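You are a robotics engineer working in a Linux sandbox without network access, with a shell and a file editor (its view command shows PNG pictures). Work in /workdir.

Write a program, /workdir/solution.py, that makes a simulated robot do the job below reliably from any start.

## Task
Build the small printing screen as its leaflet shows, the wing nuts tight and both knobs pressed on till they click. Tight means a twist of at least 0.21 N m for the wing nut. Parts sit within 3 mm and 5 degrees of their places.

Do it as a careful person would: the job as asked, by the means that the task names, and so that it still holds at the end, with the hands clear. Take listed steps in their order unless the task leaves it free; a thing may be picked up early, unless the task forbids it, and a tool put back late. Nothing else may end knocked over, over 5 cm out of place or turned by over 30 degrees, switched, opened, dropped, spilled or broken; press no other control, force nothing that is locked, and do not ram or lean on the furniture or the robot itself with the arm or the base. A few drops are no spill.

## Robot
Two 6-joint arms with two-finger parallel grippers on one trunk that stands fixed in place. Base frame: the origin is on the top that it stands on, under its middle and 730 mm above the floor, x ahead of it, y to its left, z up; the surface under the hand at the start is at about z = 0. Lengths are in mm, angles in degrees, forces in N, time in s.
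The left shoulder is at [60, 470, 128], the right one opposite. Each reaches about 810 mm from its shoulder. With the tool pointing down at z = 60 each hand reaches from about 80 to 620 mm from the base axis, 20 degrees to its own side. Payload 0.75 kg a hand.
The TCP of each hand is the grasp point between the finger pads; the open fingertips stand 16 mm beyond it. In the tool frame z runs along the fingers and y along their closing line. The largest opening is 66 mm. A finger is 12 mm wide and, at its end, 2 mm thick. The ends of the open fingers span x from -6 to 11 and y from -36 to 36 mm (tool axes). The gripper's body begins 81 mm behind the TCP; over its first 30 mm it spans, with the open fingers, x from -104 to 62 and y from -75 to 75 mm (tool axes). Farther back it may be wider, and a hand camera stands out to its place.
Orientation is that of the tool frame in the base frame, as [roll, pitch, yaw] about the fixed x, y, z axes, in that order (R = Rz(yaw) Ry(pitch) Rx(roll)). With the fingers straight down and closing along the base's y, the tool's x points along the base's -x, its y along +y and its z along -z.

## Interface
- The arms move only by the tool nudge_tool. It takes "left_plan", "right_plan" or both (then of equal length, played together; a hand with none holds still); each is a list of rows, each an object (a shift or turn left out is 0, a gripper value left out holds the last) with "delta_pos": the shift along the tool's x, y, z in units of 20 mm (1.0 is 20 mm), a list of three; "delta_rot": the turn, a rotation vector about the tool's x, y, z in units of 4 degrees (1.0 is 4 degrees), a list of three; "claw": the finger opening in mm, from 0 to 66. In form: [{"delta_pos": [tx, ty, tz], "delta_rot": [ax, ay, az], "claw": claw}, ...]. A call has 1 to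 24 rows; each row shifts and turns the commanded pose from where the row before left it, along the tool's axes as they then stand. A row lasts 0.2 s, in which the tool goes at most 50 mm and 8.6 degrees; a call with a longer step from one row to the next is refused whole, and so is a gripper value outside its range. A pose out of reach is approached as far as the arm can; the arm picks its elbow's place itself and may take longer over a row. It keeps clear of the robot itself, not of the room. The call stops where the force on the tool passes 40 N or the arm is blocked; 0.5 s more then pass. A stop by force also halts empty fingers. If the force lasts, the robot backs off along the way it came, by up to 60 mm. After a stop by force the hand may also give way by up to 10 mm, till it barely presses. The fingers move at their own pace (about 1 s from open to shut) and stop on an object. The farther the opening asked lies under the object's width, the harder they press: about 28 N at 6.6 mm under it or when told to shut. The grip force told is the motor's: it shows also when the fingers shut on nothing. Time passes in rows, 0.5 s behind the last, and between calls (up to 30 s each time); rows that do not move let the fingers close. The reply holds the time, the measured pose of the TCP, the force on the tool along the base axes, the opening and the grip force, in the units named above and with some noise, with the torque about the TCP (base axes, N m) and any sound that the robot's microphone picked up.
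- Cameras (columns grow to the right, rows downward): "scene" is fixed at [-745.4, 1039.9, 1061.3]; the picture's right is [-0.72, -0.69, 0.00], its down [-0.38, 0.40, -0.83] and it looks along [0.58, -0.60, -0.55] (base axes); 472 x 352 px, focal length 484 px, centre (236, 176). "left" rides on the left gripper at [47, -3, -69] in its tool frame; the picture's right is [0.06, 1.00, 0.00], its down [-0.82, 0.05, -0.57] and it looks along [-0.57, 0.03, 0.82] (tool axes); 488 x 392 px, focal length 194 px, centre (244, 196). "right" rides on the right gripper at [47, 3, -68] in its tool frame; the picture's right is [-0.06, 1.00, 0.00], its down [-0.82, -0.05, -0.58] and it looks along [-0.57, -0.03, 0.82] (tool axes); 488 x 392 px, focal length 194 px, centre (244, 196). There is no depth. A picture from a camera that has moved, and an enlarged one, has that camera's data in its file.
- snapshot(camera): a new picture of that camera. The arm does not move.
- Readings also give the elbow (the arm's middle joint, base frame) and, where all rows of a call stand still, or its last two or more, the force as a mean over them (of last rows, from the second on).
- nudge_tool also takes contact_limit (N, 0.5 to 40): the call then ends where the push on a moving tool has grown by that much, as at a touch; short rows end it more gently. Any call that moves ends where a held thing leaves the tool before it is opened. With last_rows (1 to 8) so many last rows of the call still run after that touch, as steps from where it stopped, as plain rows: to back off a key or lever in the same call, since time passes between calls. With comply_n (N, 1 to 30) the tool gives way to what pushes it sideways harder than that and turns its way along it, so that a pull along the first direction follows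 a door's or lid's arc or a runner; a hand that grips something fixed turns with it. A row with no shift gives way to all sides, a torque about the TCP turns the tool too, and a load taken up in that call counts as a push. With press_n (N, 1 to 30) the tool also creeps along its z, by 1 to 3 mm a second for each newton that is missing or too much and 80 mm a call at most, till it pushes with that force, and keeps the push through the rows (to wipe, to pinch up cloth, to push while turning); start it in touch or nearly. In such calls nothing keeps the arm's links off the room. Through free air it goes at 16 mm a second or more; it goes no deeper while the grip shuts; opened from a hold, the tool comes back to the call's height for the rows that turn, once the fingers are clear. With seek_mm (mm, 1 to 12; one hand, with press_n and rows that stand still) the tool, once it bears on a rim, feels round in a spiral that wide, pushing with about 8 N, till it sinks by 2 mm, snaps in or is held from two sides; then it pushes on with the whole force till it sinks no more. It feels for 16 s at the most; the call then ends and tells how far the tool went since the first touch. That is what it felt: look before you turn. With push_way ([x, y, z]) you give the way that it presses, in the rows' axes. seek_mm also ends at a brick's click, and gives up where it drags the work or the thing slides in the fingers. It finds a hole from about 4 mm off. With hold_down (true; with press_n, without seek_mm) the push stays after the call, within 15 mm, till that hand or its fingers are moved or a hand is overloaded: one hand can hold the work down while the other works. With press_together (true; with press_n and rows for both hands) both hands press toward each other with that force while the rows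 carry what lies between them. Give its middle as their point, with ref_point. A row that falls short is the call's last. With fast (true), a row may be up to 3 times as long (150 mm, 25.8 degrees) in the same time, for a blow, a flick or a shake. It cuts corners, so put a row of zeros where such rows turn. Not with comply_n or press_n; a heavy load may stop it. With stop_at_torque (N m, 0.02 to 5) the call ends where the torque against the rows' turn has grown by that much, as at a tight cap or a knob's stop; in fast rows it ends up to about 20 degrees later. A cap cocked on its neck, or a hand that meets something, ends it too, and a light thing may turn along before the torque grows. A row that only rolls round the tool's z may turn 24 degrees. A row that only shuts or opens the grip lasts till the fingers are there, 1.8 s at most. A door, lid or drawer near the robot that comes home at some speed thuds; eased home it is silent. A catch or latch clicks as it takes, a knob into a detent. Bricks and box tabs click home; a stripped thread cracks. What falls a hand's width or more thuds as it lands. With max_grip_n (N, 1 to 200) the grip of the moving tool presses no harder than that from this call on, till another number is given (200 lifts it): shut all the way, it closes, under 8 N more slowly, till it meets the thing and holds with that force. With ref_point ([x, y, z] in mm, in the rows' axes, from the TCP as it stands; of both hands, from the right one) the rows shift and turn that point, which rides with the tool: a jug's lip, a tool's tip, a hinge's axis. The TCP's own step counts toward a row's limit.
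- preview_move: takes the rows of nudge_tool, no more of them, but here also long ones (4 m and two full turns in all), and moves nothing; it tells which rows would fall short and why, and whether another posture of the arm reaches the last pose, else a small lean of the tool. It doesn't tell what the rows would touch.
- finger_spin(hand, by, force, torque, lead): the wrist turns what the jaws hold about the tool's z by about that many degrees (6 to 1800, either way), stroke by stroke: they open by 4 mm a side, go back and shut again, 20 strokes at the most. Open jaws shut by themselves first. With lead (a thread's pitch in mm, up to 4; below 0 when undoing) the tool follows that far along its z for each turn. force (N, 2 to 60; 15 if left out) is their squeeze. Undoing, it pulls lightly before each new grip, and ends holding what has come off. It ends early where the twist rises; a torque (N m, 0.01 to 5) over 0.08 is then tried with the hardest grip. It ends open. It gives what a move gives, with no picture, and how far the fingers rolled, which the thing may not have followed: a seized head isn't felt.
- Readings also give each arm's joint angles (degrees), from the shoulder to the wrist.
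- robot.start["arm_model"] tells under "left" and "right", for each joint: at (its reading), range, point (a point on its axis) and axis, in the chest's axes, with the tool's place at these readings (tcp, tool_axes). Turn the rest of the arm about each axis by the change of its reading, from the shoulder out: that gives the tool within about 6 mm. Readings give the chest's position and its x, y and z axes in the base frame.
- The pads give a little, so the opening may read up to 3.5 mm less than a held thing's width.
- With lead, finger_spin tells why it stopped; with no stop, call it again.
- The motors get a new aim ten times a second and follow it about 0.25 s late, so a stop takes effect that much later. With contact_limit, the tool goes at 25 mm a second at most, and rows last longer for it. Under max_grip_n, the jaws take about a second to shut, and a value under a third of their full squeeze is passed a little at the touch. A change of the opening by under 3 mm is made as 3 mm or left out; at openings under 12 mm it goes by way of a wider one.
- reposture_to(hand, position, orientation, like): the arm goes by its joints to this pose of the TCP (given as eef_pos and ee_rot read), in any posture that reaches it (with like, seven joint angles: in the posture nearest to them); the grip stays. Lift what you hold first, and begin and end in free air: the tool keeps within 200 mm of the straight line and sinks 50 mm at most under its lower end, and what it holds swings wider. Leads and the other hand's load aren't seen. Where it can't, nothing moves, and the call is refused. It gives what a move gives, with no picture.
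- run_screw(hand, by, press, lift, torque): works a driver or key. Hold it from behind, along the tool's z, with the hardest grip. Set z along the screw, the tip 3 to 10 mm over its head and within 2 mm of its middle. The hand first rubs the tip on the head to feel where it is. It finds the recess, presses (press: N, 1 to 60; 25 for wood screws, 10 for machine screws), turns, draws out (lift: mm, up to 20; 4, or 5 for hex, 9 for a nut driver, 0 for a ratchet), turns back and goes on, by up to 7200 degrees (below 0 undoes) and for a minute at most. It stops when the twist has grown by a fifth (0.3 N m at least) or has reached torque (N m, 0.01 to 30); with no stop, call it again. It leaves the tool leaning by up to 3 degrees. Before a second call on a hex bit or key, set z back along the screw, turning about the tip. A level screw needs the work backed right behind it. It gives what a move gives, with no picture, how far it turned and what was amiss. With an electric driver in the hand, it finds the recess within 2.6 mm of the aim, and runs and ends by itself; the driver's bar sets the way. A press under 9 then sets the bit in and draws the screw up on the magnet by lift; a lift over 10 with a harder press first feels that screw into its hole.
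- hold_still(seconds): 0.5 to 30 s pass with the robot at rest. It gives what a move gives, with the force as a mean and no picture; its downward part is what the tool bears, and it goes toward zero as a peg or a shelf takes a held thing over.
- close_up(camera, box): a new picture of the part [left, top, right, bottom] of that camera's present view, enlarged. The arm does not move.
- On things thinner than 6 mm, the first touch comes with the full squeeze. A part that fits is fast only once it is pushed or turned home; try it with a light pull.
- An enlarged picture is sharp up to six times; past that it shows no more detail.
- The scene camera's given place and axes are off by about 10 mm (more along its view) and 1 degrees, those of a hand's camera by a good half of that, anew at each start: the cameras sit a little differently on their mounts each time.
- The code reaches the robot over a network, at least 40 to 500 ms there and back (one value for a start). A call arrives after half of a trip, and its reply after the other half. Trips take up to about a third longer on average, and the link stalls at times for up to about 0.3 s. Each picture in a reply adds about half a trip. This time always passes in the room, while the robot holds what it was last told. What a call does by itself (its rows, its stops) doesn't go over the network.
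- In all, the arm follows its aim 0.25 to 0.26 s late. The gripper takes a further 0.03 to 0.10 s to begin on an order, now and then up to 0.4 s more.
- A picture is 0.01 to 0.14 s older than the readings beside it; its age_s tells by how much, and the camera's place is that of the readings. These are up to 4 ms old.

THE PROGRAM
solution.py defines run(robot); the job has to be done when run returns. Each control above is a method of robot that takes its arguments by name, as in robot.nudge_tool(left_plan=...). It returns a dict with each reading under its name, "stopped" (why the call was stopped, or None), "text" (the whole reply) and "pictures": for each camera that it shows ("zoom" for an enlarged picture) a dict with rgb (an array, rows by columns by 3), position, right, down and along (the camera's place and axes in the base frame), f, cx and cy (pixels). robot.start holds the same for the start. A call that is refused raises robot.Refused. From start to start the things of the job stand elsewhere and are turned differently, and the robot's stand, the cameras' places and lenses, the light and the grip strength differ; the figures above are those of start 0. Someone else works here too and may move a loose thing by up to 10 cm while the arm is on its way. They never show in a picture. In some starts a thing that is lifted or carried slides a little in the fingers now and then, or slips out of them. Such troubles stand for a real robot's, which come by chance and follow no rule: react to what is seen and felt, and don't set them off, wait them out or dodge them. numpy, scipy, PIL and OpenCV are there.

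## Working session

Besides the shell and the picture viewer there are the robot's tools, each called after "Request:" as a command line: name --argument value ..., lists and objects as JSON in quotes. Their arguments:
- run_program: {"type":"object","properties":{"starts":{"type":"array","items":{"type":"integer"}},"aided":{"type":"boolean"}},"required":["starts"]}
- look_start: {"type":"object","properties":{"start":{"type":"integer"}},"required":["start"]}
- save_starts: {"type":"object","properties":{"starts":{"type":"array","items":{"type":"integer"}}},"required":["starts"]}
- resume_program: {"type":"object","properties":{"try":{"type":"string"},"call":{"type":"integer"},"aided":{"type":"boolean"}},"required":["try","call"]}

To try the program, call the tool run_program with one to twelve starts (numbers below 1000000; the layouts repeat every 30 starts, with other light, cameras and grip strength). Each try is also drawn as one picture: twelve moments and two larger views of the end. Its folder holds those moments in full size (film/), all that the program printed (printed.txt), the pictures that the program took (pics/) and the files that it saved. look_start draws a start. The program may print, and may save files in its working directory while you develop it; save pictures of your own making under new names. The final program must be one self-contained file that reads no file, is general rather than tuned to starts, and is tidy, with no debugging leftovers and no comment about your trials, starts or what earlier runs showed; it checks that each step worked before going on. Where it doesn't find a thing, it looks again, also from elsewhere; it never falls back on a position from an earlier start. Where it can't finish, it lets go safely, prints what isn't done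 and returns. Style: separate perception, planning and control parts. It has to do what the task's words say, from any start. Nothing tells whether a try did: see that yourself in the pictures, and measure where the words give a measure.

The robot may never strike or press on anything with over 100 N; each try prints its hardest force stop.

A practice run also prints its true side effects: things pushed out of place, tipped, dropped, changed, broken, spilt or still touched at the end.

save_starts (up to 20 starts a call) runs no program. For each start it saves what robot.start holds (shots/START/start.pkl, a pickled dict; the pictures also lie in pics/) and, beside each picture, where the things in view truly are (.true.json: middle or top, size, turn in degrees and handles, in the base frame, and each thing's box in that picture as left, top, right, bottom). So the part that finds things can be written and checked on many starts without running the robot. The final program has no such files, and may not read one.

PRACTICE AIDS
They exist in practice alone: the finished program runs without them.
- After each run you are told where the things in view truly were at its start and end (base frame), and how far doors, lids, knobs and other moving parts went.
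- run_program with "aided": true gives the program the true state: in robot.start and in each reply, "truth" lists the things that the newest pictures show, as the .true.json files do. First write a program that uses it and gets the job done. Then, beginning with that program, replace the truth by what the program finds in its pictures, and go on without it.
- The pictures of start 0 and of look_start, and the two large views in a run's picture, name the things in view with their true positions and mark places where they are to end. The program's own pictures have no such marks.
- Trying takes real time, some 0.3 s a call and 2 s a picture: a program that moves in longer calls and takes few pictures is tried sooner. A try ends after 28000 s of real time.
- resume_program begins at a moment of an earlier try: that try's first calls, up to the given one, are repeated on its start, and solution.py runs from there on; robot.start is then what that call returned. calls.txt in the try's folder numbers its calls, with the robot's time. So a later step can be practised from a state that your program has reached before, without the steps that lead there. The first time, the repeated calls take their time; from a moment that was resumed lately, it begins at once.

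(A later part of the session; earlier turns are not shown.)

```bash
cd /workdir; python3 dev/ks.py 071_start58 140 316 '[ic][nh]*'; cat src/e_map.py | sed -n 20,156p
```

```text
18


def cells_under(T, half_x, half_y):
    return cells_within(T, rectangle(half_x, half_y))


def distances(mask):
    """How far (mm) each cell is from the mask."""
    return CELL * np.minimum(cv2.distanceTransform((~mask).astype(np.uint8), cv2.DIST_L2, 5), 1e3)


def grown(mask, margin):
    return distances(mask) <= margin


def opened(mask, width):
    """The parts of a mask that are at least this wide."""
    return grown(distances(~mask) > width / 2, width / 2)


def filled(mask):
    outlines, _ = cv2.findContours(mask.astype(np.uint8), cv2.RETR_EXTERNAL, cv2.CHAIN_APPROX_NONE)
    return cv2.drawContours(np.zeros(mask.shape, np.uint8), outlines, -1, 1, -1) > 0


def tints(picture):
    """Redness, blueness and brightness (all as logarithms) of each pixel; NaN where a finger is."""
    light = np.log(cv2.GaussianBlur(picture.rgb.astype(np.float32), (0, 0), 0.7) + 4)
    tint = np.dstack([light[..., 0] - light[..., 1], light[..., 2] - light[..., 1], light[..., 1]])
    coarse = np.ones(picture.size[::-1] // 4)
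    rays = np.c_[(4 * pixels_of(coarse) - picture.centre) / picture.f, np.ones(coarse.size)]
    hidden = picture.hidden(apply(picture.camera, 150 * rays)).reshape(coarse.shape).astype(np.uint8)
    tint[cv2.resize(cv2.dilate(hidden, np.ones((3, 3))), tuple(picture.size)) > 0] = np.nan
    return tint


def table_tint(pictures):
    """The table's redness and blueness: the commonest in these pictures."""
    values = np.concatenate([tints(picture)[::3, ::3, :2].reshape(-1, 2) for picture in pictures])
    middle = np.nanmedian(values, axis=0)
    for _ in range(4):
        middle = values[np.linalg.norm(values - middle, axis=1) < 0.06].mean(0)
    return middle


def is_wood(red, blue):
    return (red - blue > 0.13) & (red > 0.06) & (red + blue > -0.2)


class TableMap:
    """Tints, less the table's own, just above the table, the frame and the print, as most of the pictures show them."""

    def __init__(self, pictures, frame, printed, level=7.0):
        X = np.dstack([GRID, np.select([frame, printed], [FRAME_TOP + 3, PANEL_TOP], level)])
        sides, layers = {picture.side for picture in pictures}, []
        usual = {side: table_tint([picture for picture in pictures if picture.side == side]) for side in sides}
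        for picture in pictures:
            tint = tints(picture)
            tint[..., :2] -= usual[picture.side]
            bare = np.linalg.norm(tint[..., :2], axis=2) < 0.07
            tint[..., 2] -= np.median(tint[..., 2][bare]) if bare.any() else np.nanmedian(tint[..., 2])
            uv = picture.project(X).astype(np.float32) - 0.5
            layer = cv2.remap(tint, uv[..., 0], uv[..., 1], cv2.INTER_LINEAR, borderValue=(np.nan,) * 3)
            sight = unit(picture.camera[:3, 3] - X)
            behind = np.any([frame[cells_of(X + sight * rise / sight[..., 2:])] for rise in (7, 15)], axis=0)
            layer[(sight[..., 2] < 0.5) | behind & ~frame] = np.nan
            layers.append(layer)
        layers = np.array(layers)
        wooden = is_wood(layers[..., 0], layers[..., 1]).sum(0)
        layers.sort(axis=0)
        count = np.isfinite(layers).sum(0, keepdims=True)
        middle = sum(np.take_along_axis(layers, np.maximum(k, 0), 0)[0] for k in ((count - 1) // 2, count // 2)) / 2
        self.seen = count[0, ..., 0] > 0
        self.red, self.blue, self.light = np.moveaxis(np.nan_to_num(middle), 2, 0)
        self.wood = is_wood(self.red, self.blue)
        self.solid_wood = wooden > 0.82 * count[0, ..., 0]
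        self.bare = self.seen & (np.hypot(self.red, self.blue) < 0.1)

    def board(self, known):
        """The cells of the washers' rest: the darkest wood outside the known cells that is much wider than a bar."""
        wood = self.wood & ~known
        wide = filled(opened(wood, 6))
        count, labels = cv2.connectedComponents(opened(wide, 84).astype(np.uint8))
        patches = [labels == k for k in range(1, count) if wood[labels == k].mean() > 0.5]
        darkest = min(patches, key=lambda patch: self.light[patch].mean(), default=np.zeros_like(wood))
        return grown(darkest, 24) & wide

    def cloth(self):
        """The cells of the yellow cloth, which lies flat."""
        return grown(opened((self.red - self.blue > 0.2) & (self.red + self.blue < 0.02), 70), 22)

    def strips(self, known):
        """Pose and length of each straight wooden strip outside the known cells."""
        found, wood = [], self.solid_wood & ~known
        for _ in range(8):
            labels, stats = cv2.connectedComponentsWithStats(opened(wood, 12).astype(np.uint8))[1:3]
            if len(stats) < 2 or stats[1:, -1].max() * CELL ** 2 < 1800:
                break
            X = GRID[labels == 1 + stats[1:, -1].argmax()]
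            angles = np.radians(np.arange(0, 180, 1.5))
            across = X @ [-np.sin(angles), np.cos(angles)]
            lines = [(np.convolve(np.bincount(((a - a.min()) / CELL).astype(int), minlength=25), STRIP, "same"), a)
                     for a in across.T]
            k = int(np.argmax([votes.max() for votes, _ in lines]))
            votes, a = lines[k]
            T = flat_pose(*X[np.abs(a - a.min() - CELL * (votes.argmax() + 0.5)) < 16].mean(0), np.degrees(angles[k]))
            steps = np.arange(-270, 271, CELL)
            axis = sum((self.wood & ~known)[cells_of(apply(T, np.c_[steps, 0 * steps + y, steps]))] for y in (-6, 0, 6))
            ends = np.r_[steps[0], steps[np.convolve(axis, np.ones(3), "same") < 3], steps[-1]]
            low, high = ends[ends <= 0].max(), ends[ends >= 0].min()
            found.append((T @ shift(x=(low + high) / 2), high - low - 2 * CELL))
            wood = wood & ~cells_under(found[-1][0], (high - low) / 2 + 6, 21)
        return found

    def spots(self, known, patches, leaves):
        """Strength, place and brightness of the grey or black spots, the clearest first.

        They are looked for outside the known cells, and on some patches that each have one colour of their own
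        but for the printed leaves.
        """
        def above_surroundings(values, scale):
            coded = np.clip(128 + values * scale, 0, 255).astype(np.uint8)
            return values - (cv2.medianBlur(coded, 35) - 128.0) / scale
        light = above_surroundings(self.light, 80)
        grey = np.minimum(above_surroundings(self.blue, 400), self.blue + 0.12 * cv2.blur(self.wood * 1.0, (25, 25)))
        mark = np.clip(grey / 0.08 - 0.25, 0, 1) * (self.red > -0.1)
        mark = np.minimum(mark + np.clip(-light / 0.2 - 1.7, 0, 1) * ~grown(self.wood, 10), 1) * (self.seen & ~known)
        for patch in filter(np.any, (patch & self.seen for patch in patches)):
            tint = np.c_[self.red[patch], self.blue[patch]]
            usual = np.median(tint, axis=0)
            mark[patch] = np.clip(3 * (tint - usual) @ (GREY - usual) / norm(GREY - usual) ** 2 - 0.6, 0, 1)
        near_leaves = grown(leaves, 2)
        mark[near_leaves] = np.clip(2.6 - np.hypot(self.red - GREY[0], self.blue - GREY[1]) / 0.05, 0, 1)[near_leaves]
        strength = cv2.GaussianBlur(mark, (0, 0), 4) - cv2.GaussianBlur(mark, (0, 0), 12)
        peaks = (strength == cv2.dilate(strength, np.ones((13, 13)))) & (strength > 0.08)
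        shade = cv2.GaussianBlur(mark * light, (0, 0), 4) / (cv2.GaussianBlur(mark, (0, 0), 4) + 1e-6)
        return sorted(zip(strength[peaks], GRID[peaks], shade[peaks]), key=lambda spot: -spot[0])
```

View /workdir/pics/m.png

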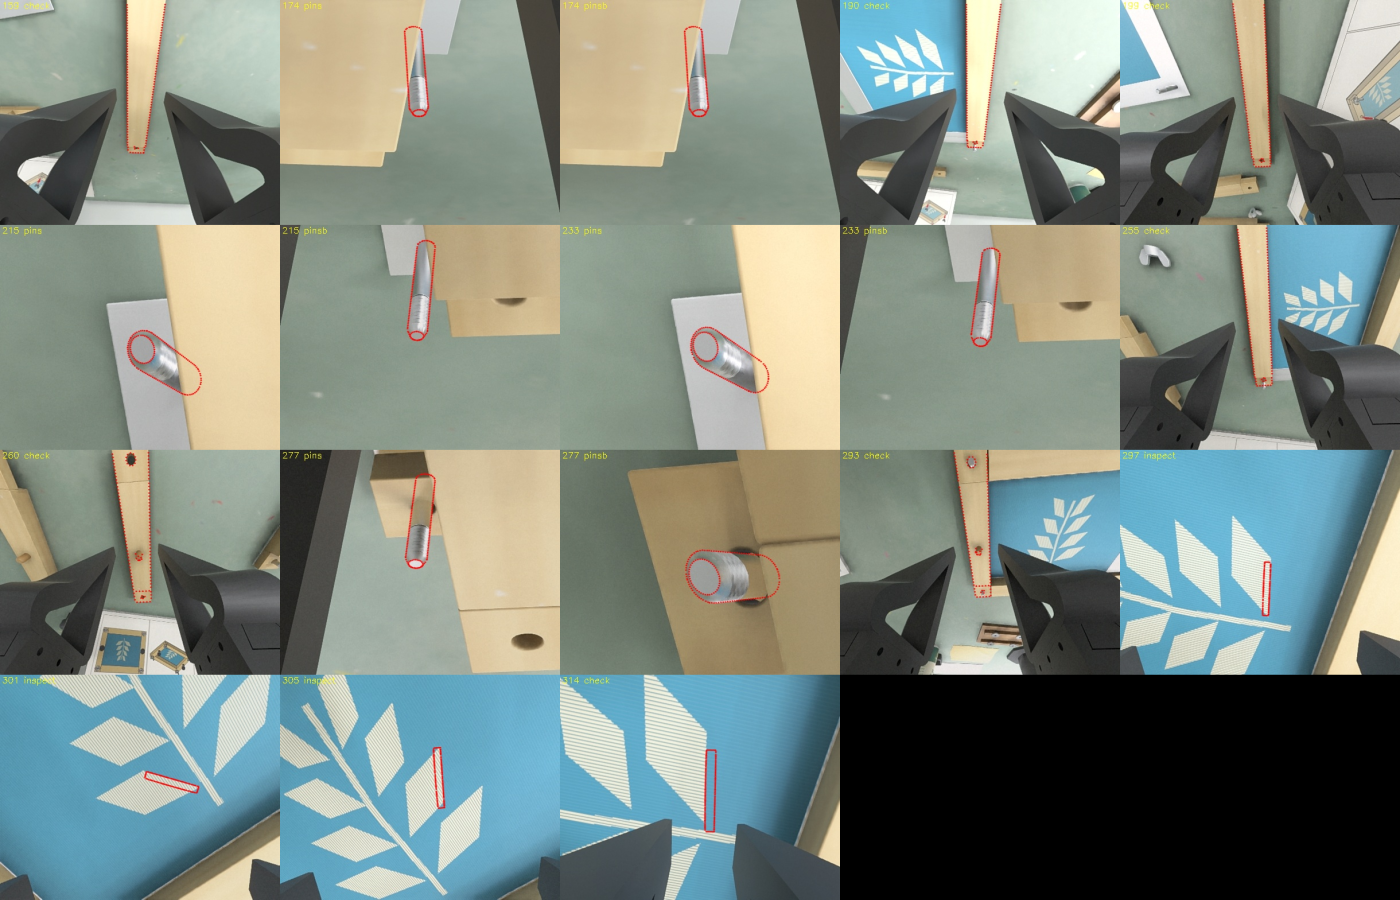

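```bash
cd /workdir; cat src/e_stock.py
```

```text
# ======================================================================================
# Perception: telling the parts apart and taking stock
# ======================================================================================


def bar_from_strip(pictures, T, length, kinds, on_frame):
    """The bar that a wooden strip on the map is, or None; where none fits flat, one may lie on something."""
    pictures = sorted(pictures, key=lambda p: norm(p.camera[:3, 3] - T[:3, 3]) + 1e3 * ~p.shows(T[None, :3, 3], 20)[0])[:3]
    fits = []
    on_table = ((0, 0, 0), (0, 0, 4), (0, 0, -4), (20, 0, 0), (0, 20, 0), (20, 20, 0))
    for left, right, turn in ((12, 12, 0), (22, 22, 0), (30, 30, 0), (25, 5, 0), (5, 25, 0)) if on_frame else on_table:
        for kind in kinds:
            spare, propped = kind.size[0] - length, bool(left or right)
            if -45 < spare < 130:
                play = max(abs(spare) / (4 if on_frame else 2), 8)
                slope = pose(rot_z(turn) @ rot_y(np.degrees(left - right) / (kind.size[0] - 40)), (0, 0, (left + right) / 2))
                starts = [T @ shift(way * play, aside) @ slope @ stance for way in (-1, 0, 1) for stance in kind.stances
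                          for aside in ((0,) if propped and not on_frame else (0, -7, 7))]
                spread = (3, 3, 4, 8, 8, 5) if propped else (0.5, 0.5, 4, 8, 8, 1)
                fit = best_fit(pictures, kind.model, starts, spread, (7, 5, 3, 2, 1.5))
                doubt = 0.04 * (tilt_of(fit.pose) > 20) + 0.05 * propped + 0.002 * abs(spare) * (not on_frame)
                fits.append((fit.quality - doubt, kind, fit.pose))
        if max((fit[0] for fit in fits), default=1) > (0.7 if on_frame else 0.55):
            break
    quality, kind, T = max(fits, key=lambda fit: fit[0], default=(0, None, None))
    note('strip', length, [round(float(f[0]), 2) for f in fits], quality, kind and kind.name, *([T[:3, 3], tilt_of(T)] if kind else []))
    return Part(kind, T) if quality > 0.33 else None


def edge_directions(picture, scale):
    """The edges of a shrunk picture as complex numbers of the doubled angle, up to 1 long for clear edges."""
    small = cv2.resize(260 * picture.light ** 0.22, None, fx=scale, fy=scale, interpolation=cv2.INTER_AREA)
    across, down = (cv2.Sobel(small, -1, *order) / 4 for order in ((1, 0), (0, 1)))
    field = ((down - 1j * across) ** 2).sum(2)
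    return gaussian_filter(field / (np.abs(field) + (1.5 * picture.faint) ** 2), 1.0)


def located(picture, model, starts, reach, tilt, blockers=()):
    """Slides each start's edges over a close-up, up to `reach` each way, and fits the few that match best."""
    pixel, placed = 0.6, []
    scale, r = norm(picture.camera[:3, 3] - starts[0][:3, 3]) / picture.f / pixel, int(reach / pixel)
    field, near = np.pad(edge_directions(picture, scale), r + 1), 1 - 0.1 * (np.mgrid[-1:1:2j * r + 1j, -1:1:2j * r + 1j] ** 2).sum(0)
    for T in starts:
        X, along, weight = edge_samples(picture, model, T, blockers, 70)
        if len(X) > 15:
            uv = picture.project(apply(T, X))
            pattern = weight * (unit(picture.project(apply(T, X + 0.05 * along)) - uv) @ (1, -1j)) ** 2
            windows = (field[row:row + 2 * r + 1, column:column + 2 * r + 1] for column, row in (scale * uv).astype(int) + 1)
            score = near * sum(map(np.multiply, pattern, windows)).real / (weight.sum() + 5)
            slide = (np.array(np.unravel_index(score.argmax(), score.shape))[::-1] - r) / scale
            origin, moved_to = picture.on_plane(uv.mean(0) + np.array([(0, 0), slide]), apply(T, X)[:, 2].mean())
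            placed.append((score.max(), shift(*moved_to - origin) @ T))
    placed.sort(key=lambda pair: -pair[0])
    fits = [fit_model([picture], model, T, (tilt, tilt, 15, 4, 4, 3), (first, 1.5, 1.5, 0.8, 0.4), None, blockers)
            for _, T in placed[:3] for first in (4, 2)]
    return max(fits, key=lambda fit: fit.quality * min(1.0, fit.count / 60), default=Fit(starts[0]))


def yaws_of(kind, T):
    """The turns about the upright axis to try on a small part that rests like this."""
    return range(0, 360, 18) if abs(T[2, 2]) < 0.98 else range(-90, 90, 18) if kind is NUT else [0]


def is_plausible(picture, part, floors, blockers):
    """Whether a fitted small part is in sight, rests on something, and is colourless as metal or black plastic are.

    A knob must also be dark all over, and a washer on its edge brighter than the shadow along a bar, which has its shape.
    """
    model, core = part.kind.model, 0.8 if part.kind is KNOB else 0.6
    solids = [model.a[model.owner == k] for k, _ in model.solids]
    X = apply(part.pose, np.vstack([core * points + (1 - core) * points.mean(0) for points in solids]))
    shown = picture.shows(X) & ~picture.hidden(X, blockers)
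    if shown.mean() < 0.3 or not any(-6 < model.lowest(part.pose) - floor < 13 for floor in floors):
        return False
    red, green, blue = np.log(picture.colours(picture.project(X[shown])[None])[0]).T
    dark = (green < np.log(np.median(picture.light[..., 1])) - 0.8).mean()
    shade_fits = dark > 0.8 if part.kind is KNOB else not (part.kind is WASHER and dark > 0.5 and tilt_of(part.pose) > 55)
    return shade_fits and (np.abs(red - blue) < 0.65).mean() > 0.55


def small_part_at(picture, p, floors, kinds, likely, blockers, least):
    """The small part of one of these kinds that a close-up shows near p on one of these floors, or None.

    The likely kind is favoured, and so is the upright stance: a flat washer also looks like a tilted one.
    """
    fits, sight = [], picture.project(p)
    for kind in sorted(kinds, key=lambda kind: kind is not likely):
        for stances, tilt, favour in ((kind.stances[:1], 1.2, 0.1), (kind.stances[1:], 5, 0)):
            starts = []
            for floor, stance in itertools.product(floors, stances):
                place = picture.on_plane(sight, floor + apply(stance, kind.middle)[2])
                starts += [flat_pose(*place[:2], yaw, floor) @ stance for yaw in yaws_of(kind, stance)]
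            fit = located(picture, kind.model, starts, 18, tilt, blockers)
            part = Part(kind, fit.pose)
            quality = fit.quality * is_plausible(picture, part, floors, blockers)
            fits.append((quality + favour + 0.05 * (kind is likely), quality, part))
        if max(quality for _, quality, _ in fits) > 0.75:
            break
    note('fits', *[f'{part.kind.name} {quality:.2f}' for _, quality, part in fits])
    return max((found for found in fits if found[1] > least), key=lambda found: found[0], default=[None])[-1]


def refit_bar(picture, kind, T, blockers):
    """A bar's pose near this one; where that fits badly, it may lie farther off or on another of its faces.

    Each search is also made with the height held, or else a top edge may be taken for a bottom one.
    """
    across, fits, loose = unit(np.cross(UP, T[:3, 0])), [], (1, 1, 6, 6, 6, 2)
    floor = kind.model.lowest(T)
    rolled = [flat_pose(*apply(T, BAR_MIDDLE)[:2], yaw_of(T), floor) @ stance for stance in kind.stances]
    near, far = (0, -7, 7, -18, 18), [way * x for x in range(28, 100, 11) for way in (-1, 1)]
    searches = (([T], near, [0], 0.8), ([T], far, [0, -8, 8], 0.82), (rolled, near, [0, -7, 7], 0.6), ([T], near, [-12, 12, -24, 24], 0))
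    for poses, lengthways, sideways, enough in searches:
        starts = [shift(*y * across) @ start @ shift(x=x) for start in poses for x in lengthways for y in sideways]
        for spread in (loose, (0.5, 0.5, 6, 6, 6, 0.6)):
            fit = best_fit([picture], kind.model, starts, spread, (7, 5, 3, 2, 1.2), blockers)
            fits.append(fit if spread is loose else fit_model([picture], kind.model, fit.pose, loose, (2, 1.2), None, blockers))
        if max(fit.quality for fit in fits) > enough:
            break
    return max(fits, key=lambda fit: fit.quality + 0.06 * (fit in fits[:2]))


def refit(picture, kind, T, blockers):
    """A part's pose in a picture, given about where it is."""
    if kind in BARS:
        return refit_bar(picture, kind, T, blockers)
    fit = fit_model([picture], kind.model, T, (1, 1, 10, 5, 5, 2), (5, 3, 2, 1.5, 0.8, 0.4), None, blockers)
    if fit.quality < 0.7:
        starts = [turned_about(apply(T, kind.middle), rot_z(yaw)) @ T for yaw in yaws_of(kind, T)]
        again = located(picture, kind.model, starts, 10, 1, blockers)
        fit = again if again.quality > fit.quality + 0.03 else fit
    return fit


def near_misses(picture, kind, T):
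    """Poses that a fit may have taken for this one: a bar slid along, or a washer's two rims mixed up."""
    if kind in BARS:
        return [T @ shift(x=x) for x in sorted(range(-15, 16, 3), key=abs)]
    sight, right = unit(T[:3, 3] - picture.camera[:3, 3]), picture.camera[:3, 0]
    errors = itertools.product((0, -3, 3), (0, -5, 5)) if kind is WASHER else [(0, 0)]
    return [shift(*depth * sight) @ turned_about(T[:3, 3], rot_of(tilt * right)) @ T for depth, tilt in errors]


def fit_in_fingers(pictures, kind, held):
    """Where a part sits between the fingers, given where it was last; all poses are in the tool's frame."""
    search, prior = (5, 3, 2, 1.2, 0.7, 0.4), squared(kind, held)
    spread = (1 if kind in BARS else 2, 6, 2 if kind in BARS else 3, 4, 1, 4)
    fit = fit_model(pictures, kind.model, held, spread, search, prior)
    if fit.quality < 0.62:
        slides = [shift(x, 0, z) @ prior for x, z in ((7, 0), (-7, 0), (0, 6), (0, -5))]
        slides += [pose(rot_y(turn)) @ prior for turn in ((-8, 8, -17, 17) if kind in BARS else (-25, 25))]
        again = best_fit(pictures, kind.model, slides, (3, 12, 4, 6, 1, 5), search)
        fit = again if again.quality > fit.quality + 0.08 else fit
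    T, search = fit.pose, (0.6, 0.4, 0.3)
    if kind in BARS:
        T, search = squared(kind, T) @ shift(x=(held[:3, 3] - T[:3, 3]) @ T[:3, 0]), (1.5, 1, 0.6, 0.4)
    fits = [fit_model(pictures, kind.model, start, spread, search) for start in near_misses(pictures[0], kind, T)]
    return fits[int(np.argmax([fit.quality - 0.0015 * k for k, fit in enumerate(fits)]))]


def cells_of_parts(parts, margin):
    cells = np.zeros(GRID.shape[:2], bool)
    for foot, half_x, half_y, _ in (part.blocks()[0] for part in parts):
        cells |= cells_under(foot, half_x + margin, half_y + margin)
    return cells


def large_patches(mask, area):
    labels, stats = cv2.connectedComponentsWithStats(mask.astype(np.uint8))[1:3]
    return mask & (stats[labels, -1] * CELL ** 2 > area)


def rough_part(scene, p, shade):
    """A small part as far as the map tells: dark ones are knobs, those on the rest are washers."""
    floor = scene.floor_under(p)
    kind = KNOB if shade < -0.42 else WASHER if floor == RAIL_TOP else NUT
    return Part(kind, shift(p[0], p[1], floor), seen=False)


def plain_patches(scene, bars):
    """The cells of the bars' free tops, and those of the stencil."""
    corners = np.any([cells_under(scene.panel @ shift(x, y), 20, 20) for x, y in STUDS], axis=0)
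    tops = cells_of_parts(bars, -2) & ~corners & ~cells_of_parts([part for part in scene.mounted() if part not in bars], 4)
    covered = cells_of_parts([part for part in scene.loose() if part.kind in BARS], 12)
    return tops & ~covered, cells_under(scene.panel, 94, 64) & ~covered


def cells_of_leaves(panel):
    return np.any([cells_within(panel, leaf) for leaf in LEAVES] + [cells_under(panel, 1, 58)], axis=0)


def take_in_spots(scene, spots, earlier):
    """Clear spots become parts, those seen closely before if they are still there; faint ones become hints."""
    scene.hints = []
    for strength, p, shade in spots:
        same = [part for part in earlier if part not in scene.parts and norm(part.middle[:2] - p) < 10]
        part = same[0] if same else rough_part(scene, p, shade)
        (scene.parts if same or strength > 0.25 else scene.hints).append(part)


def find_panel_again(scene, pictures):
    """Follows the panel where it has been moved."""
    model = scene.assembly()[0]
    fits = [find_panel(picture, scene.panel, model) for picture in sorted(pictures, key=lambda p: -int(stencil_mask(p).sum()))[:5]]
    best = max((fit for fit in fits if fit), key=lambda fit: fit.quality, default=None)
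    note('panel again', [fit and round(float(fit.quality), 2) for fit in fits], best and pose_error(best.pose, scene.panel))
    scene.move_panel(levelled(best.pose if best else scene.panel, 0))


def loose_bars(pictures, table, known, frame):
    """The bars on the table; where some are missing, also those that lie up on the frame."""
    known = known | cells_of_parts(frame, 10)
    kinds = [kind for kind in BARS if sum(bar.kind is kind for bar in frame) < 2]
    bars = list(filter(None, (bar_from_strip(pictures, *strip, kinds, False) for strip in table.strips(known))))
    if len(frame) + len(bars) < 4:
        nothing = np.zeros_like(known)
        strips = TableMap(pictures, nothing, nothing, FRAME_TOP + 12).strips(known | cells_of_parts(bars, 14))
        bars += filter(None, (bar_from_strip(pictures, *strip, kinds, True) for strip in strips))
    return bars


def survey_table(scene, room, pictures):
    """Fills in the scene and the room's limits from pictures of the whole table."""
    find_panel_again(scene, pictures)
    frame = [part for part in scene.mounted() if part.kind in BARS]
    earlier = [part for part in scene.loose() if part.seen_closely and part.kind in SMALL_PARTS]
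    table = TableMap(pictures, cells_of_parts(frame, 0), cells_under(scene.panel, 58, 66))
    panel = cells_under(scene.panel, 136, 106)
    board = table.board(grown(panel, 8))
    if board.any():
        middle, (a, b), angle = cv2.minAreaRect(GRID[board].astype(np.float32))
        scene.rest = flat_pose(*middle, angle + 90 * (b > a))
    bulky = opened(table.seen & ~table.bare & ~table.wood & ~panel & ~board, 44)
    bars = loose_bars(pictures, table, grown(bulky, 6) | grown(board, 4), frame)
    scene.parts = scene.mounted() + bars
    known = panel | grown(board, 4) | cells_of_parts(bars, 12)
    fixed = bulky | large_patches(grown(opened(table.seen & ~table.bare & ~known, 8), 3), 2600)
    room.take_limits(fixed, table.cloth(), table.seen)
    scene.elbow_room = distances(fixed | board | ~table.seen)
    spots = table.spots(known & ~board | grown(fixed, 8), plain_patches(scene, frame), cells_of_leaves(scene.panel))
    note('spots', *[f'{s:.2f}{p}' for s, p, _ in spots if room.on_table(p)][:16])
    take_in_spots(scene, [spot for spot in spots if room.on_table(spot[1])], earlier)
    scene.adopt_seated()
```

```bash
cd /workdir; python3 - <<'E'
import sys; sys.path.insert(0,'/workdir/dev')
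from ed import *
sub('e_stock.py','''    A knob must also be dark all over, and a washer on its edge brighter than the shadow along a bar, which has its shape.
    """
''','''    A knob must also be dark all over, and a washer on its edge brighter than the shadow along a bar, which has its shape.
    On the stencil a washer must show some of its face, as its rim alone looks like the edge of a printed leaf.
    """
    face_shown = abs(part.pose[:3, 2] @ unit(part.middle - picture.camera[:3, 3])) > 0.15
    if part.kind is WASHER and floors == [PANEL_TOP] and not face_shown:
        return False
''')
E
for r in runs/071*; do dev/n.sh $(basename $r) 0 99999 150 | awk -v r=$(basename $r) '/transfer/{if(n>=5)print r, buf; n=0; buf=$0} /offset|on pins|ends/{buf=buf"\n   "$0} / pins [12]/{n++} END{if(n>=5)print r,buf}' ; done | cut -c1-140 | head -120
```

```text
071_start42 581 transfer left washer [221.1 359.5 16.3] tilt 0.75 -> 0 [450.7 -73.8 22.7] 0.06 cost 16.54 leans 148.0 147.37
   608 offset [0 0 0] landed [0.3 0.4 -0]
   608 on pins [-0.4] 1.89
   623 offset [-0.2 -0.3 -0] landed [0.2 0.5 -0]
   623 on pins [-0.4] 1.77
   640 offset [-0.7 -1 0] landed [-0.7 -0.8 0]
   640 on pins [0.6] 0.92
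   659 offset [1.6 0 -0] landed [1.8 0.3 0]
   659 on pins [0.4] 0.96
   674 offset [-1.6 0.8 -0] landed [-2.2 0.9 -0]
   674 on pins [-5.2] 1.31
071_start48 223 transfer right long bar [251.3 11 12] tilt 0.0 -> 1 [192 -40 1.7] 0.06 cost 3.25 leans 180.0 179.94
   250 offset [0 0 0] landed [-0.6 0.8 0.2]
   250 on pins [0.7 -1] 0.35
   267 offset [0.7 -0.1 -0] landed [0.5 -0 -0.1]
   267 on pins [1.1 -1] 0.42
   289 offset [-1.7 -0.2 -0] landed [-1.5 -0.5 -0]
   289 on pins [0.8 -0.9] 0.46
   305 offset [1.4 -0.2 -0] landed [2.1 0 -0.1]
   305 on pins [0.5 -1.3] 0.36
   327 offset [-0.3 -0.5 0] landed [0 -0.6 0.1]
   327 on pins [0.5 -1.1] 0.37
   345 offset [-2.5 0.1 -0.2] landed [-0.7 -0.5 -0.1]
   345 on pins [-2.6 -6.6] 0.87
   350 ends 0.98 [0.9 -1.3] [-0.9 -1.7]
071_start48 1091 transfer right wing nut [376.3 -286.7 9.7] tilt 0.08 -> 0 [390.8 -123.4 25.7] 0.31 cost 6.72 leans 180.0 179.62
   1117 offset [0 0 0] landed [-0.3 0.6 -0]
   1139 offset [0.2 -0.4 0] landed [-0.4 0.2 0]
   1168 offset [1 -0.2 -0] landed [1.5 -0.7 0]
   1188 offset [-0.9 -0.6 0] landed [-0.9 -0.2 -0]
   1207 offset [0.7 1.1 -0] landed [-0.1 1.6 0]
071_start54 572 transfer right washer [289.8 -10.3 3.5] tilt 0.55 -> 0 [366.9 -121.4 23.2] 0.41 cost 7.65 leans 180.0 179.85
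   596 offset [0 0 0] landed [-0.2 0.2 -0]
   596 on pins [0.7] 1.16
   612 offset [0.3 -0.1 -0] landed [0.5 -0 0]
   612 on pins [0.5] 2.0
   628 offset [-1.1 -0.2 -0] landed [-2.3 -1.4 -0]
   628 on pins [-0.9] 27.14
   642 offset [1.2 0.7 -0] landed [0.4 0.8 -0]
   642 on pins [1] 0.29
   663 offset [0.4 -1.8 -0] landed [0.9 -1.1 0]
   663 on pins [-4] 0.45
071_start55 202 transfer left long bar [384.2 108.8 9.9] tilt 1.41 -> 1 [416.1 -38.6 1.2] 0.13 cost 14.61 leans 168.0 166.46
   227 offset [0 0 0] landed [0.2 0.1 -0.1]
   227 on pins [0.9 0.7] 0.25
   247 offset [-0.5 -0 0] landed [-0.2 0 0.1]
   247 on pins [-0.7 0.5] 0.25
   271 offset [1.4 -0.2 -0] landed [0.9 0.4 -0.3]
   271 on pins [-0.8 -0.6] 0.24
   292 offset [-1.7 -0.2 -0] landed [-2.2 -0.7 0.1]
   292 on pins [1.4 0.7] 0.19
   320 offset [2.2 -0.1 -0] landed [3 -0.3 -0.2]
   320 on pins [-0.7 -0.3] 0.37
   341 offset [0.1 -0.8 0.3] landed [-0.2 -1.2 0.9]
   341 on pins [-0.7 -1.1] 0.18
   359 offset [-1.4 0.4 -0.4] landed [-2.8 0.4 -0]
   359 on pins [-3.7 -0.7] 1.05
   367 ends 0.97 [-1.2 -0.8] [0.4 0.5]
071_start55 618 transfer left washer [281.7 250.8 19] tilt 0.67 -> 3 [356.8 62.4 21.8] 0.24 cost 1.5 leans 180.0 179.45
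   640 offset [0 0 0] landed [-0.7 -0.7 -0]
   640 on pins [-0.5] 7.31
   664 offset [0.5 0.4 0] landed [1.5 0.1 0]
   664 on pins [-0.4] 5.44
   678 offset [-0.8 0.5 -0] landed [-0.2 0.1 -0]
   678 on pins [-0.4] 1.91
   694 offset [-0.1 -1.7 -0] landed [-0.8 -1.6 -0]
   694 on pins [-0.8] 1.04
   711 offset [0.4 1.6 0] landed [0.7 1.1 0]
   711 on pins [-0.4] 0.32
   729 offset [-2.2 0.2 -0] landed [-1.1 -0.4 -0]
   729 on pins [-3.6] 1.59
071_start56 330 transfer left long bar [388.8 251.4 10] tilt 0.0 -> 0 [435.8 0.4 2] 0.27 cost 11.28 leans 168.0 167.99
   357 offset [0 0 0] landed [0.2 0.7 -0.2]
   357 on pins [0.1 -1.9] 0.66
   380 offset [-0.5 -0.1 0.1] landed [0.4 0.1 0.1]
   380 on pins [0.2 -1.6] 0.68
   400 offset [1.4 -0.2 -0] landed [1.5 0.3 -0.2]
   400 on pins [0.4 -1.6] 0.72
   420 offset [-1.7 -0.2 -0] landed [-1.6 -0.3 0]
   420 on pins [-0.7 -0.7] 0.34
   437 offset [0.9 -0.5 0.1] landed [0.9 -0.5 0.3]
   437 on pins [0.2 -1.7] 0.66
   458 offset [-2.1 0.1 -0] landed [-3.3 -0.2 0]
   458 on pins [-9.5 -6.6] 0.74
   463 ends 0.93 [-0.2 -0.7] [-0.5 -1.1]
```

```bash
cd /workdir/dev; cat > t51.py <<'E'
import glob,subprocess,sys,numpy as np
from scipy.optimize import minimize
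runs=sorted(f.split('/')[-2] for f in glob.glob('/workdir/runs/0[67]*/calls.pkl') if f.split('/')[-2][:3] in sys.argv[1:])
S={}
for run in runs:
    L=[l.split() for l in subprocess.run(['/workdir/dev/n.sh',run,'0','99999','200'],capture_output=True,text=True).stdout.replace('[',' ').replace(']',' ').split('\n') if l]
    seq=None
    for w in L:
        if w[1]=='transfer': kind=w[3]; seq=[]; lean=float(w[-1])
        if w[1]=='offset' and seq is not None: seq.append([float(x) for x in w[2:5]+w[6:9]])
        if w[1] in('sits','SETBACK') and seq:
            S.setdefault(kind,[]).append((np.array(seq),w[1]=='sits',lean)); seq=None
rng=np.random.default_rng(0); Z=rng.standard_t(4,(4000,3))
for kind,seqs in S.items():
    bar=kind in('long','short'); ends=np.array((1,-1) if bar else (0,))
    def nll(p):
        G=Z*np.abs([p[2],p[3],p[4]*bar])+(p[0],p[1],0); t=0
        for s,ok,_ in seqs:
            w=np.ones(len(G))
            for k,r in enumerate(s):
                m=G-(p[6]*r[3:]+(1-p[6])*r[:3]); d=np.hypot(m[:,:1],m[:,1:2]+m[:,2:]*ends)
                c=(0.95/(1+np.exp(np.minimum((d-p[5])/.25,30)))).prod(1)
                if k<len(s)-1: w=w*(1-c)
                elif ok: w=w*c
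            t-=np.log(w.mean()+1e-9)
        return t
    r=minimize(nll,[0,0,.9,.6,.4,1.5,.5],method='Powell',options=dict(xtol=.05,ftol=1e-3))
    r0=minimize(lambda p:nll([0,0,*p]),r.x[2:],method='Powell',options=dict(xtol=.05,ftol=1e-3))
    print(kind,len(seqs),'dips',round(np.mean([len(s[0]) for s in seqs]),2),r.x.round(2),round(r.fun,1),'zero-mean',round(r0.fun,1))
E
python3 t51.py 067 068 069 070 071
```

```text
long 79 dips 1.81 [-0.11  1.31  0.61  0.01  0.26  2.15  0.02] 93.6 zero-mean 101.2
short 83 dips 1.83 [-0.13  1.38  0.89  0.04  0.03  2.34 -0.12] 84.2 zero-mean 85.7
washer 160 dips 1.53 [0.88 0.2  0.47 0.57 0.4  1.69 0.48] 133.2 zero-mean 141.2
wing 162 dips 1.38 [ 0.19  0.31 -0.33  0.6   0.4   1.62 -0.62] 114.5 zero-mean 115.9
knob 75 dips 1.36 [ 1.102597e+04  2.741360e+03  2.458960e+03 -2.357780e+03  4.000000e-01
  1.167921e+04  3.495490e+03] 45.8 zero-mean 78.2
```

```bash
cd /workdir; sed -n '/^def calibrate/,$p' src/d_calibration.py; grep -n "calibrate(" dev/*.py | cut -c1-100 | head
```

```text
def calibrate(calibrations, sightings):
    """Fits the arms' errors so that all sightings show one panel flat on the table.

    Returns the panel's pose and how far (in standard deviations) each sighting disagrees.
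    """
    size = len(Calibration.SPREAD)
    first = sightings[-1].panel()
    place = np.array([first[0, 3], first[1, 3], yaw_of(first)])
    stiffness = np.r_[np.tile(Calibration.SPREAD ** -2, len(calibrations)), np.zeros(3)]
    for turn in range(10):
        panel = flat_pose(*place)
        H = np.diag(stiffness)
        g = -stiffness * np.concatenate([c.errors for c in calibrations] + [place])
        misses = []
        for sighting in sightings:
            calibration, seen = sighting.calibration, sighting.panel()
            move = carried(calibration.tool(sighting.q)[:3, 3] - seen[:3, 3])
            miss = sighting.whiten @ move @ pose_error(panel, seen)[[3, 4, 5, 0, 1, 2]]
            J = np.zeros((6, len(g)))
            k = calibrations.index(calibration) * size
            J[:, k:k + size] = calibration.sensitivity(sighting.q)
            J[:, -3:] = -move[:, [3, 4, 2]]
            J = sighting.whiten @ J
            misses.append(norm(miss) / np.sqrt(6))
            weight = 1 / (1 + (misses[-1] / (2.5 if turn > 2 else 30)) ** 2)
            H += weight * J.T @ J
            g += weight * J.T @ miss
        step = np.linalg.solve(H, g)
        for k, calibration in enumerate(calibrations):
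            calibration.errors = calibration.errors + step[k * size:(k + 1) * size]
        place = place + step[-3:]
    return flat_pose(*place), np.array(misses)
dev/sol.py:824:def calibrate(calibrations, sightings):
dev/sol.py:3062:                    self.scene.panel, misses = calibrate(calibrations, sightings)
dev/t_survey.py:26:                S.append(Sighting(A.calibration,pic.q,pic.camera,f)); panel,miss=
```

```bash
cd /workdir; python3 - <<'E'
import sys; sys.path.insert(0,'/workdir/dev')
from ed import *
sub('d_calibration.py','''    """Fits the arms' errors so that all sightings show one panel flat on the table.

    Returns the panel's pose and how far (in standard deviations) each sighting disagrees.
    """
''','''    """Fits the arms' errors so that all sightings show one panel flat on the table; returns the panel's pose."""
''')
sub('d_calibration.py','''        misses = []
''','')
sub('d_calibration.py','''            misses.append(norm(miss) / np.sqrt(6))
            weight = 1 / (1 + (misses[-1] / (2.5 if turn > 2 else 30)) ** 2)
''','''            weight = 1 / (1 + (norm(miss) / np.sqrt(6) / (2.5 if turn > 2 else 30)) ** 2)
''')
sub('d_calibration.py','return flat_pose(*place), np.array(misses)','return flat_pose(*place)')
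sub('j_job.py','self.scene.panel, misses = calibrate(','self.scene.panel = calibrate(')
sub('j_job.py',"note('calibrated', len(sightings), misses)","note('calibrated', len(sightings))")
sub('j_job.py','''        except Blocked as trouble:
            note('view blocked', trouble)
''','''        except Blocked:
            note('view blocked')
''')
sub('i_skills.py','unloaded, turned_by, twists = arm.torque, 0, [0.0]','turned_by, twists = 0, [0.0]')
sub('i_skills.py',"note('twist', arm.gap, unloaded, twists)","note('twist', arm.gap, 0, twists)")
E
cat > dev/lint.py <<'E'
import ast,re,collections
src=open('/workdir/solution.py').read(); tree=ast.parse(src)
uses=collections.Counter()
for n in ast.walk(tree):
    if isinstance(n,ast.Name) and isinstance(n.ctx,ast.Load): uses[n.id]+=1
    if isinstance(n,ast.Attribute) and isinstance(n.ctx,ast.Load): uses[n.attr]+=1
for n in ast.walk(tree):
    if isinstance(n,(ast.FunctionDef,ast.ClassDef)) and not uses[n.name] and n.name not in('run','__init__'): print('unused def',n.name)
    if isinstance(n,ast.Attribute) and isinstance(n.ctx,ast.Store) and not uses[n.attr]: print('unused attr',n.attr,n.lineno)
    if isinstance(n,(ast.Import,ast.ImportFrom)):
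        for a in n.names:
            if not uses[a.asname or a.name]: print('unused import',a.name)
    if isinstance(n,ast.FunctionDef):
        loads={m.id for m in ast.walk(n) if isinstance(m,ast.Name) and isinstance(m.ctx,ast.Load)}|{m.target.id for m in ast.walk(n) if isinstance(m,ast.AugAssign) and isinstance(m.target,ast.Name)}
        stores={m.id for m in ast.walk(n) if isinstance(m,ast.Name) and isinstance(m.ctx,ast.Store)}|{a.arg for a in n.args.args}|{m.name for m in ast.walk(n) if isinstance(m,ast.ExceptHandler) and m.name}
        for v in stores-loads-{'_','self'}: print('unused var',n.name,v)
for n in tree.body:
    if isinstance(n,ast.Assign):
        for m in ast.walk(n):
            if isinstance(m,ast.Name) and isinstance(m.ctx,ast.Store) and not uses[m.id] and m.id!='_': print('unused const',m.id)
import builtins
defined={m.id for m in ast.walk(tree) if isinstance(m,ast.Name) and isinstance(m.ctx,ast.Store)}|{m.name for m in ast.walk(tree) if isinstance(m,(ast.FunctionDef,ast.ClassDef,ast.ExceptHandler))}|{m.arg for m in ast.walk(tree) if isinstance(m,ast.arg)}|{m.asname or m.name for m in ast.walk(tree) if isinstance(m,ast.alias)}|set(dir(builtins))
print('undefined',{m.id for m in ast.walk(tree) if isinstance(m,ast.Name)}-defined)
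print(len(src.splitlines()),'lines, longest',max(map(len,src.splitlines())), sum(len(l)>130 for l in src.splitlines()))
E
python3 dev/build.py final; python3 dev/lint.py; python3 dev/build.py dev/wrap.py; cp -r src /tmp/src_bak15
```

```text
unused import least_squares
unused var sits_right kind
undefined set()
3280 lines, longest 138 9
```

```bash
cd /workdir; python3 - <<'E'
import sys; sys.path.insert(0,'/workdir/dev')
from ed import *
sub('a_geometry.py','from scipy.optimize import least_squares\n','')
sub('i_skills.py','''        kind, scene = part.kind, self.scene
        scene.snap_to_seat(part)
''','''        scene = self.scene
        scene.snap_to_seat(part)
''')
sub('i_skills.py',"scene.seat_pose(kind, part.seat)))","scene.seat_pose(part.kind, part.seat)))")
E
grep -n least_squares src/*.py; python3 dev/build.py final; python3 dev/lint.py; python3 dev/build.py dev/wrap.py
```

```text
undefined set()
3279 lines, longest 138 9
```

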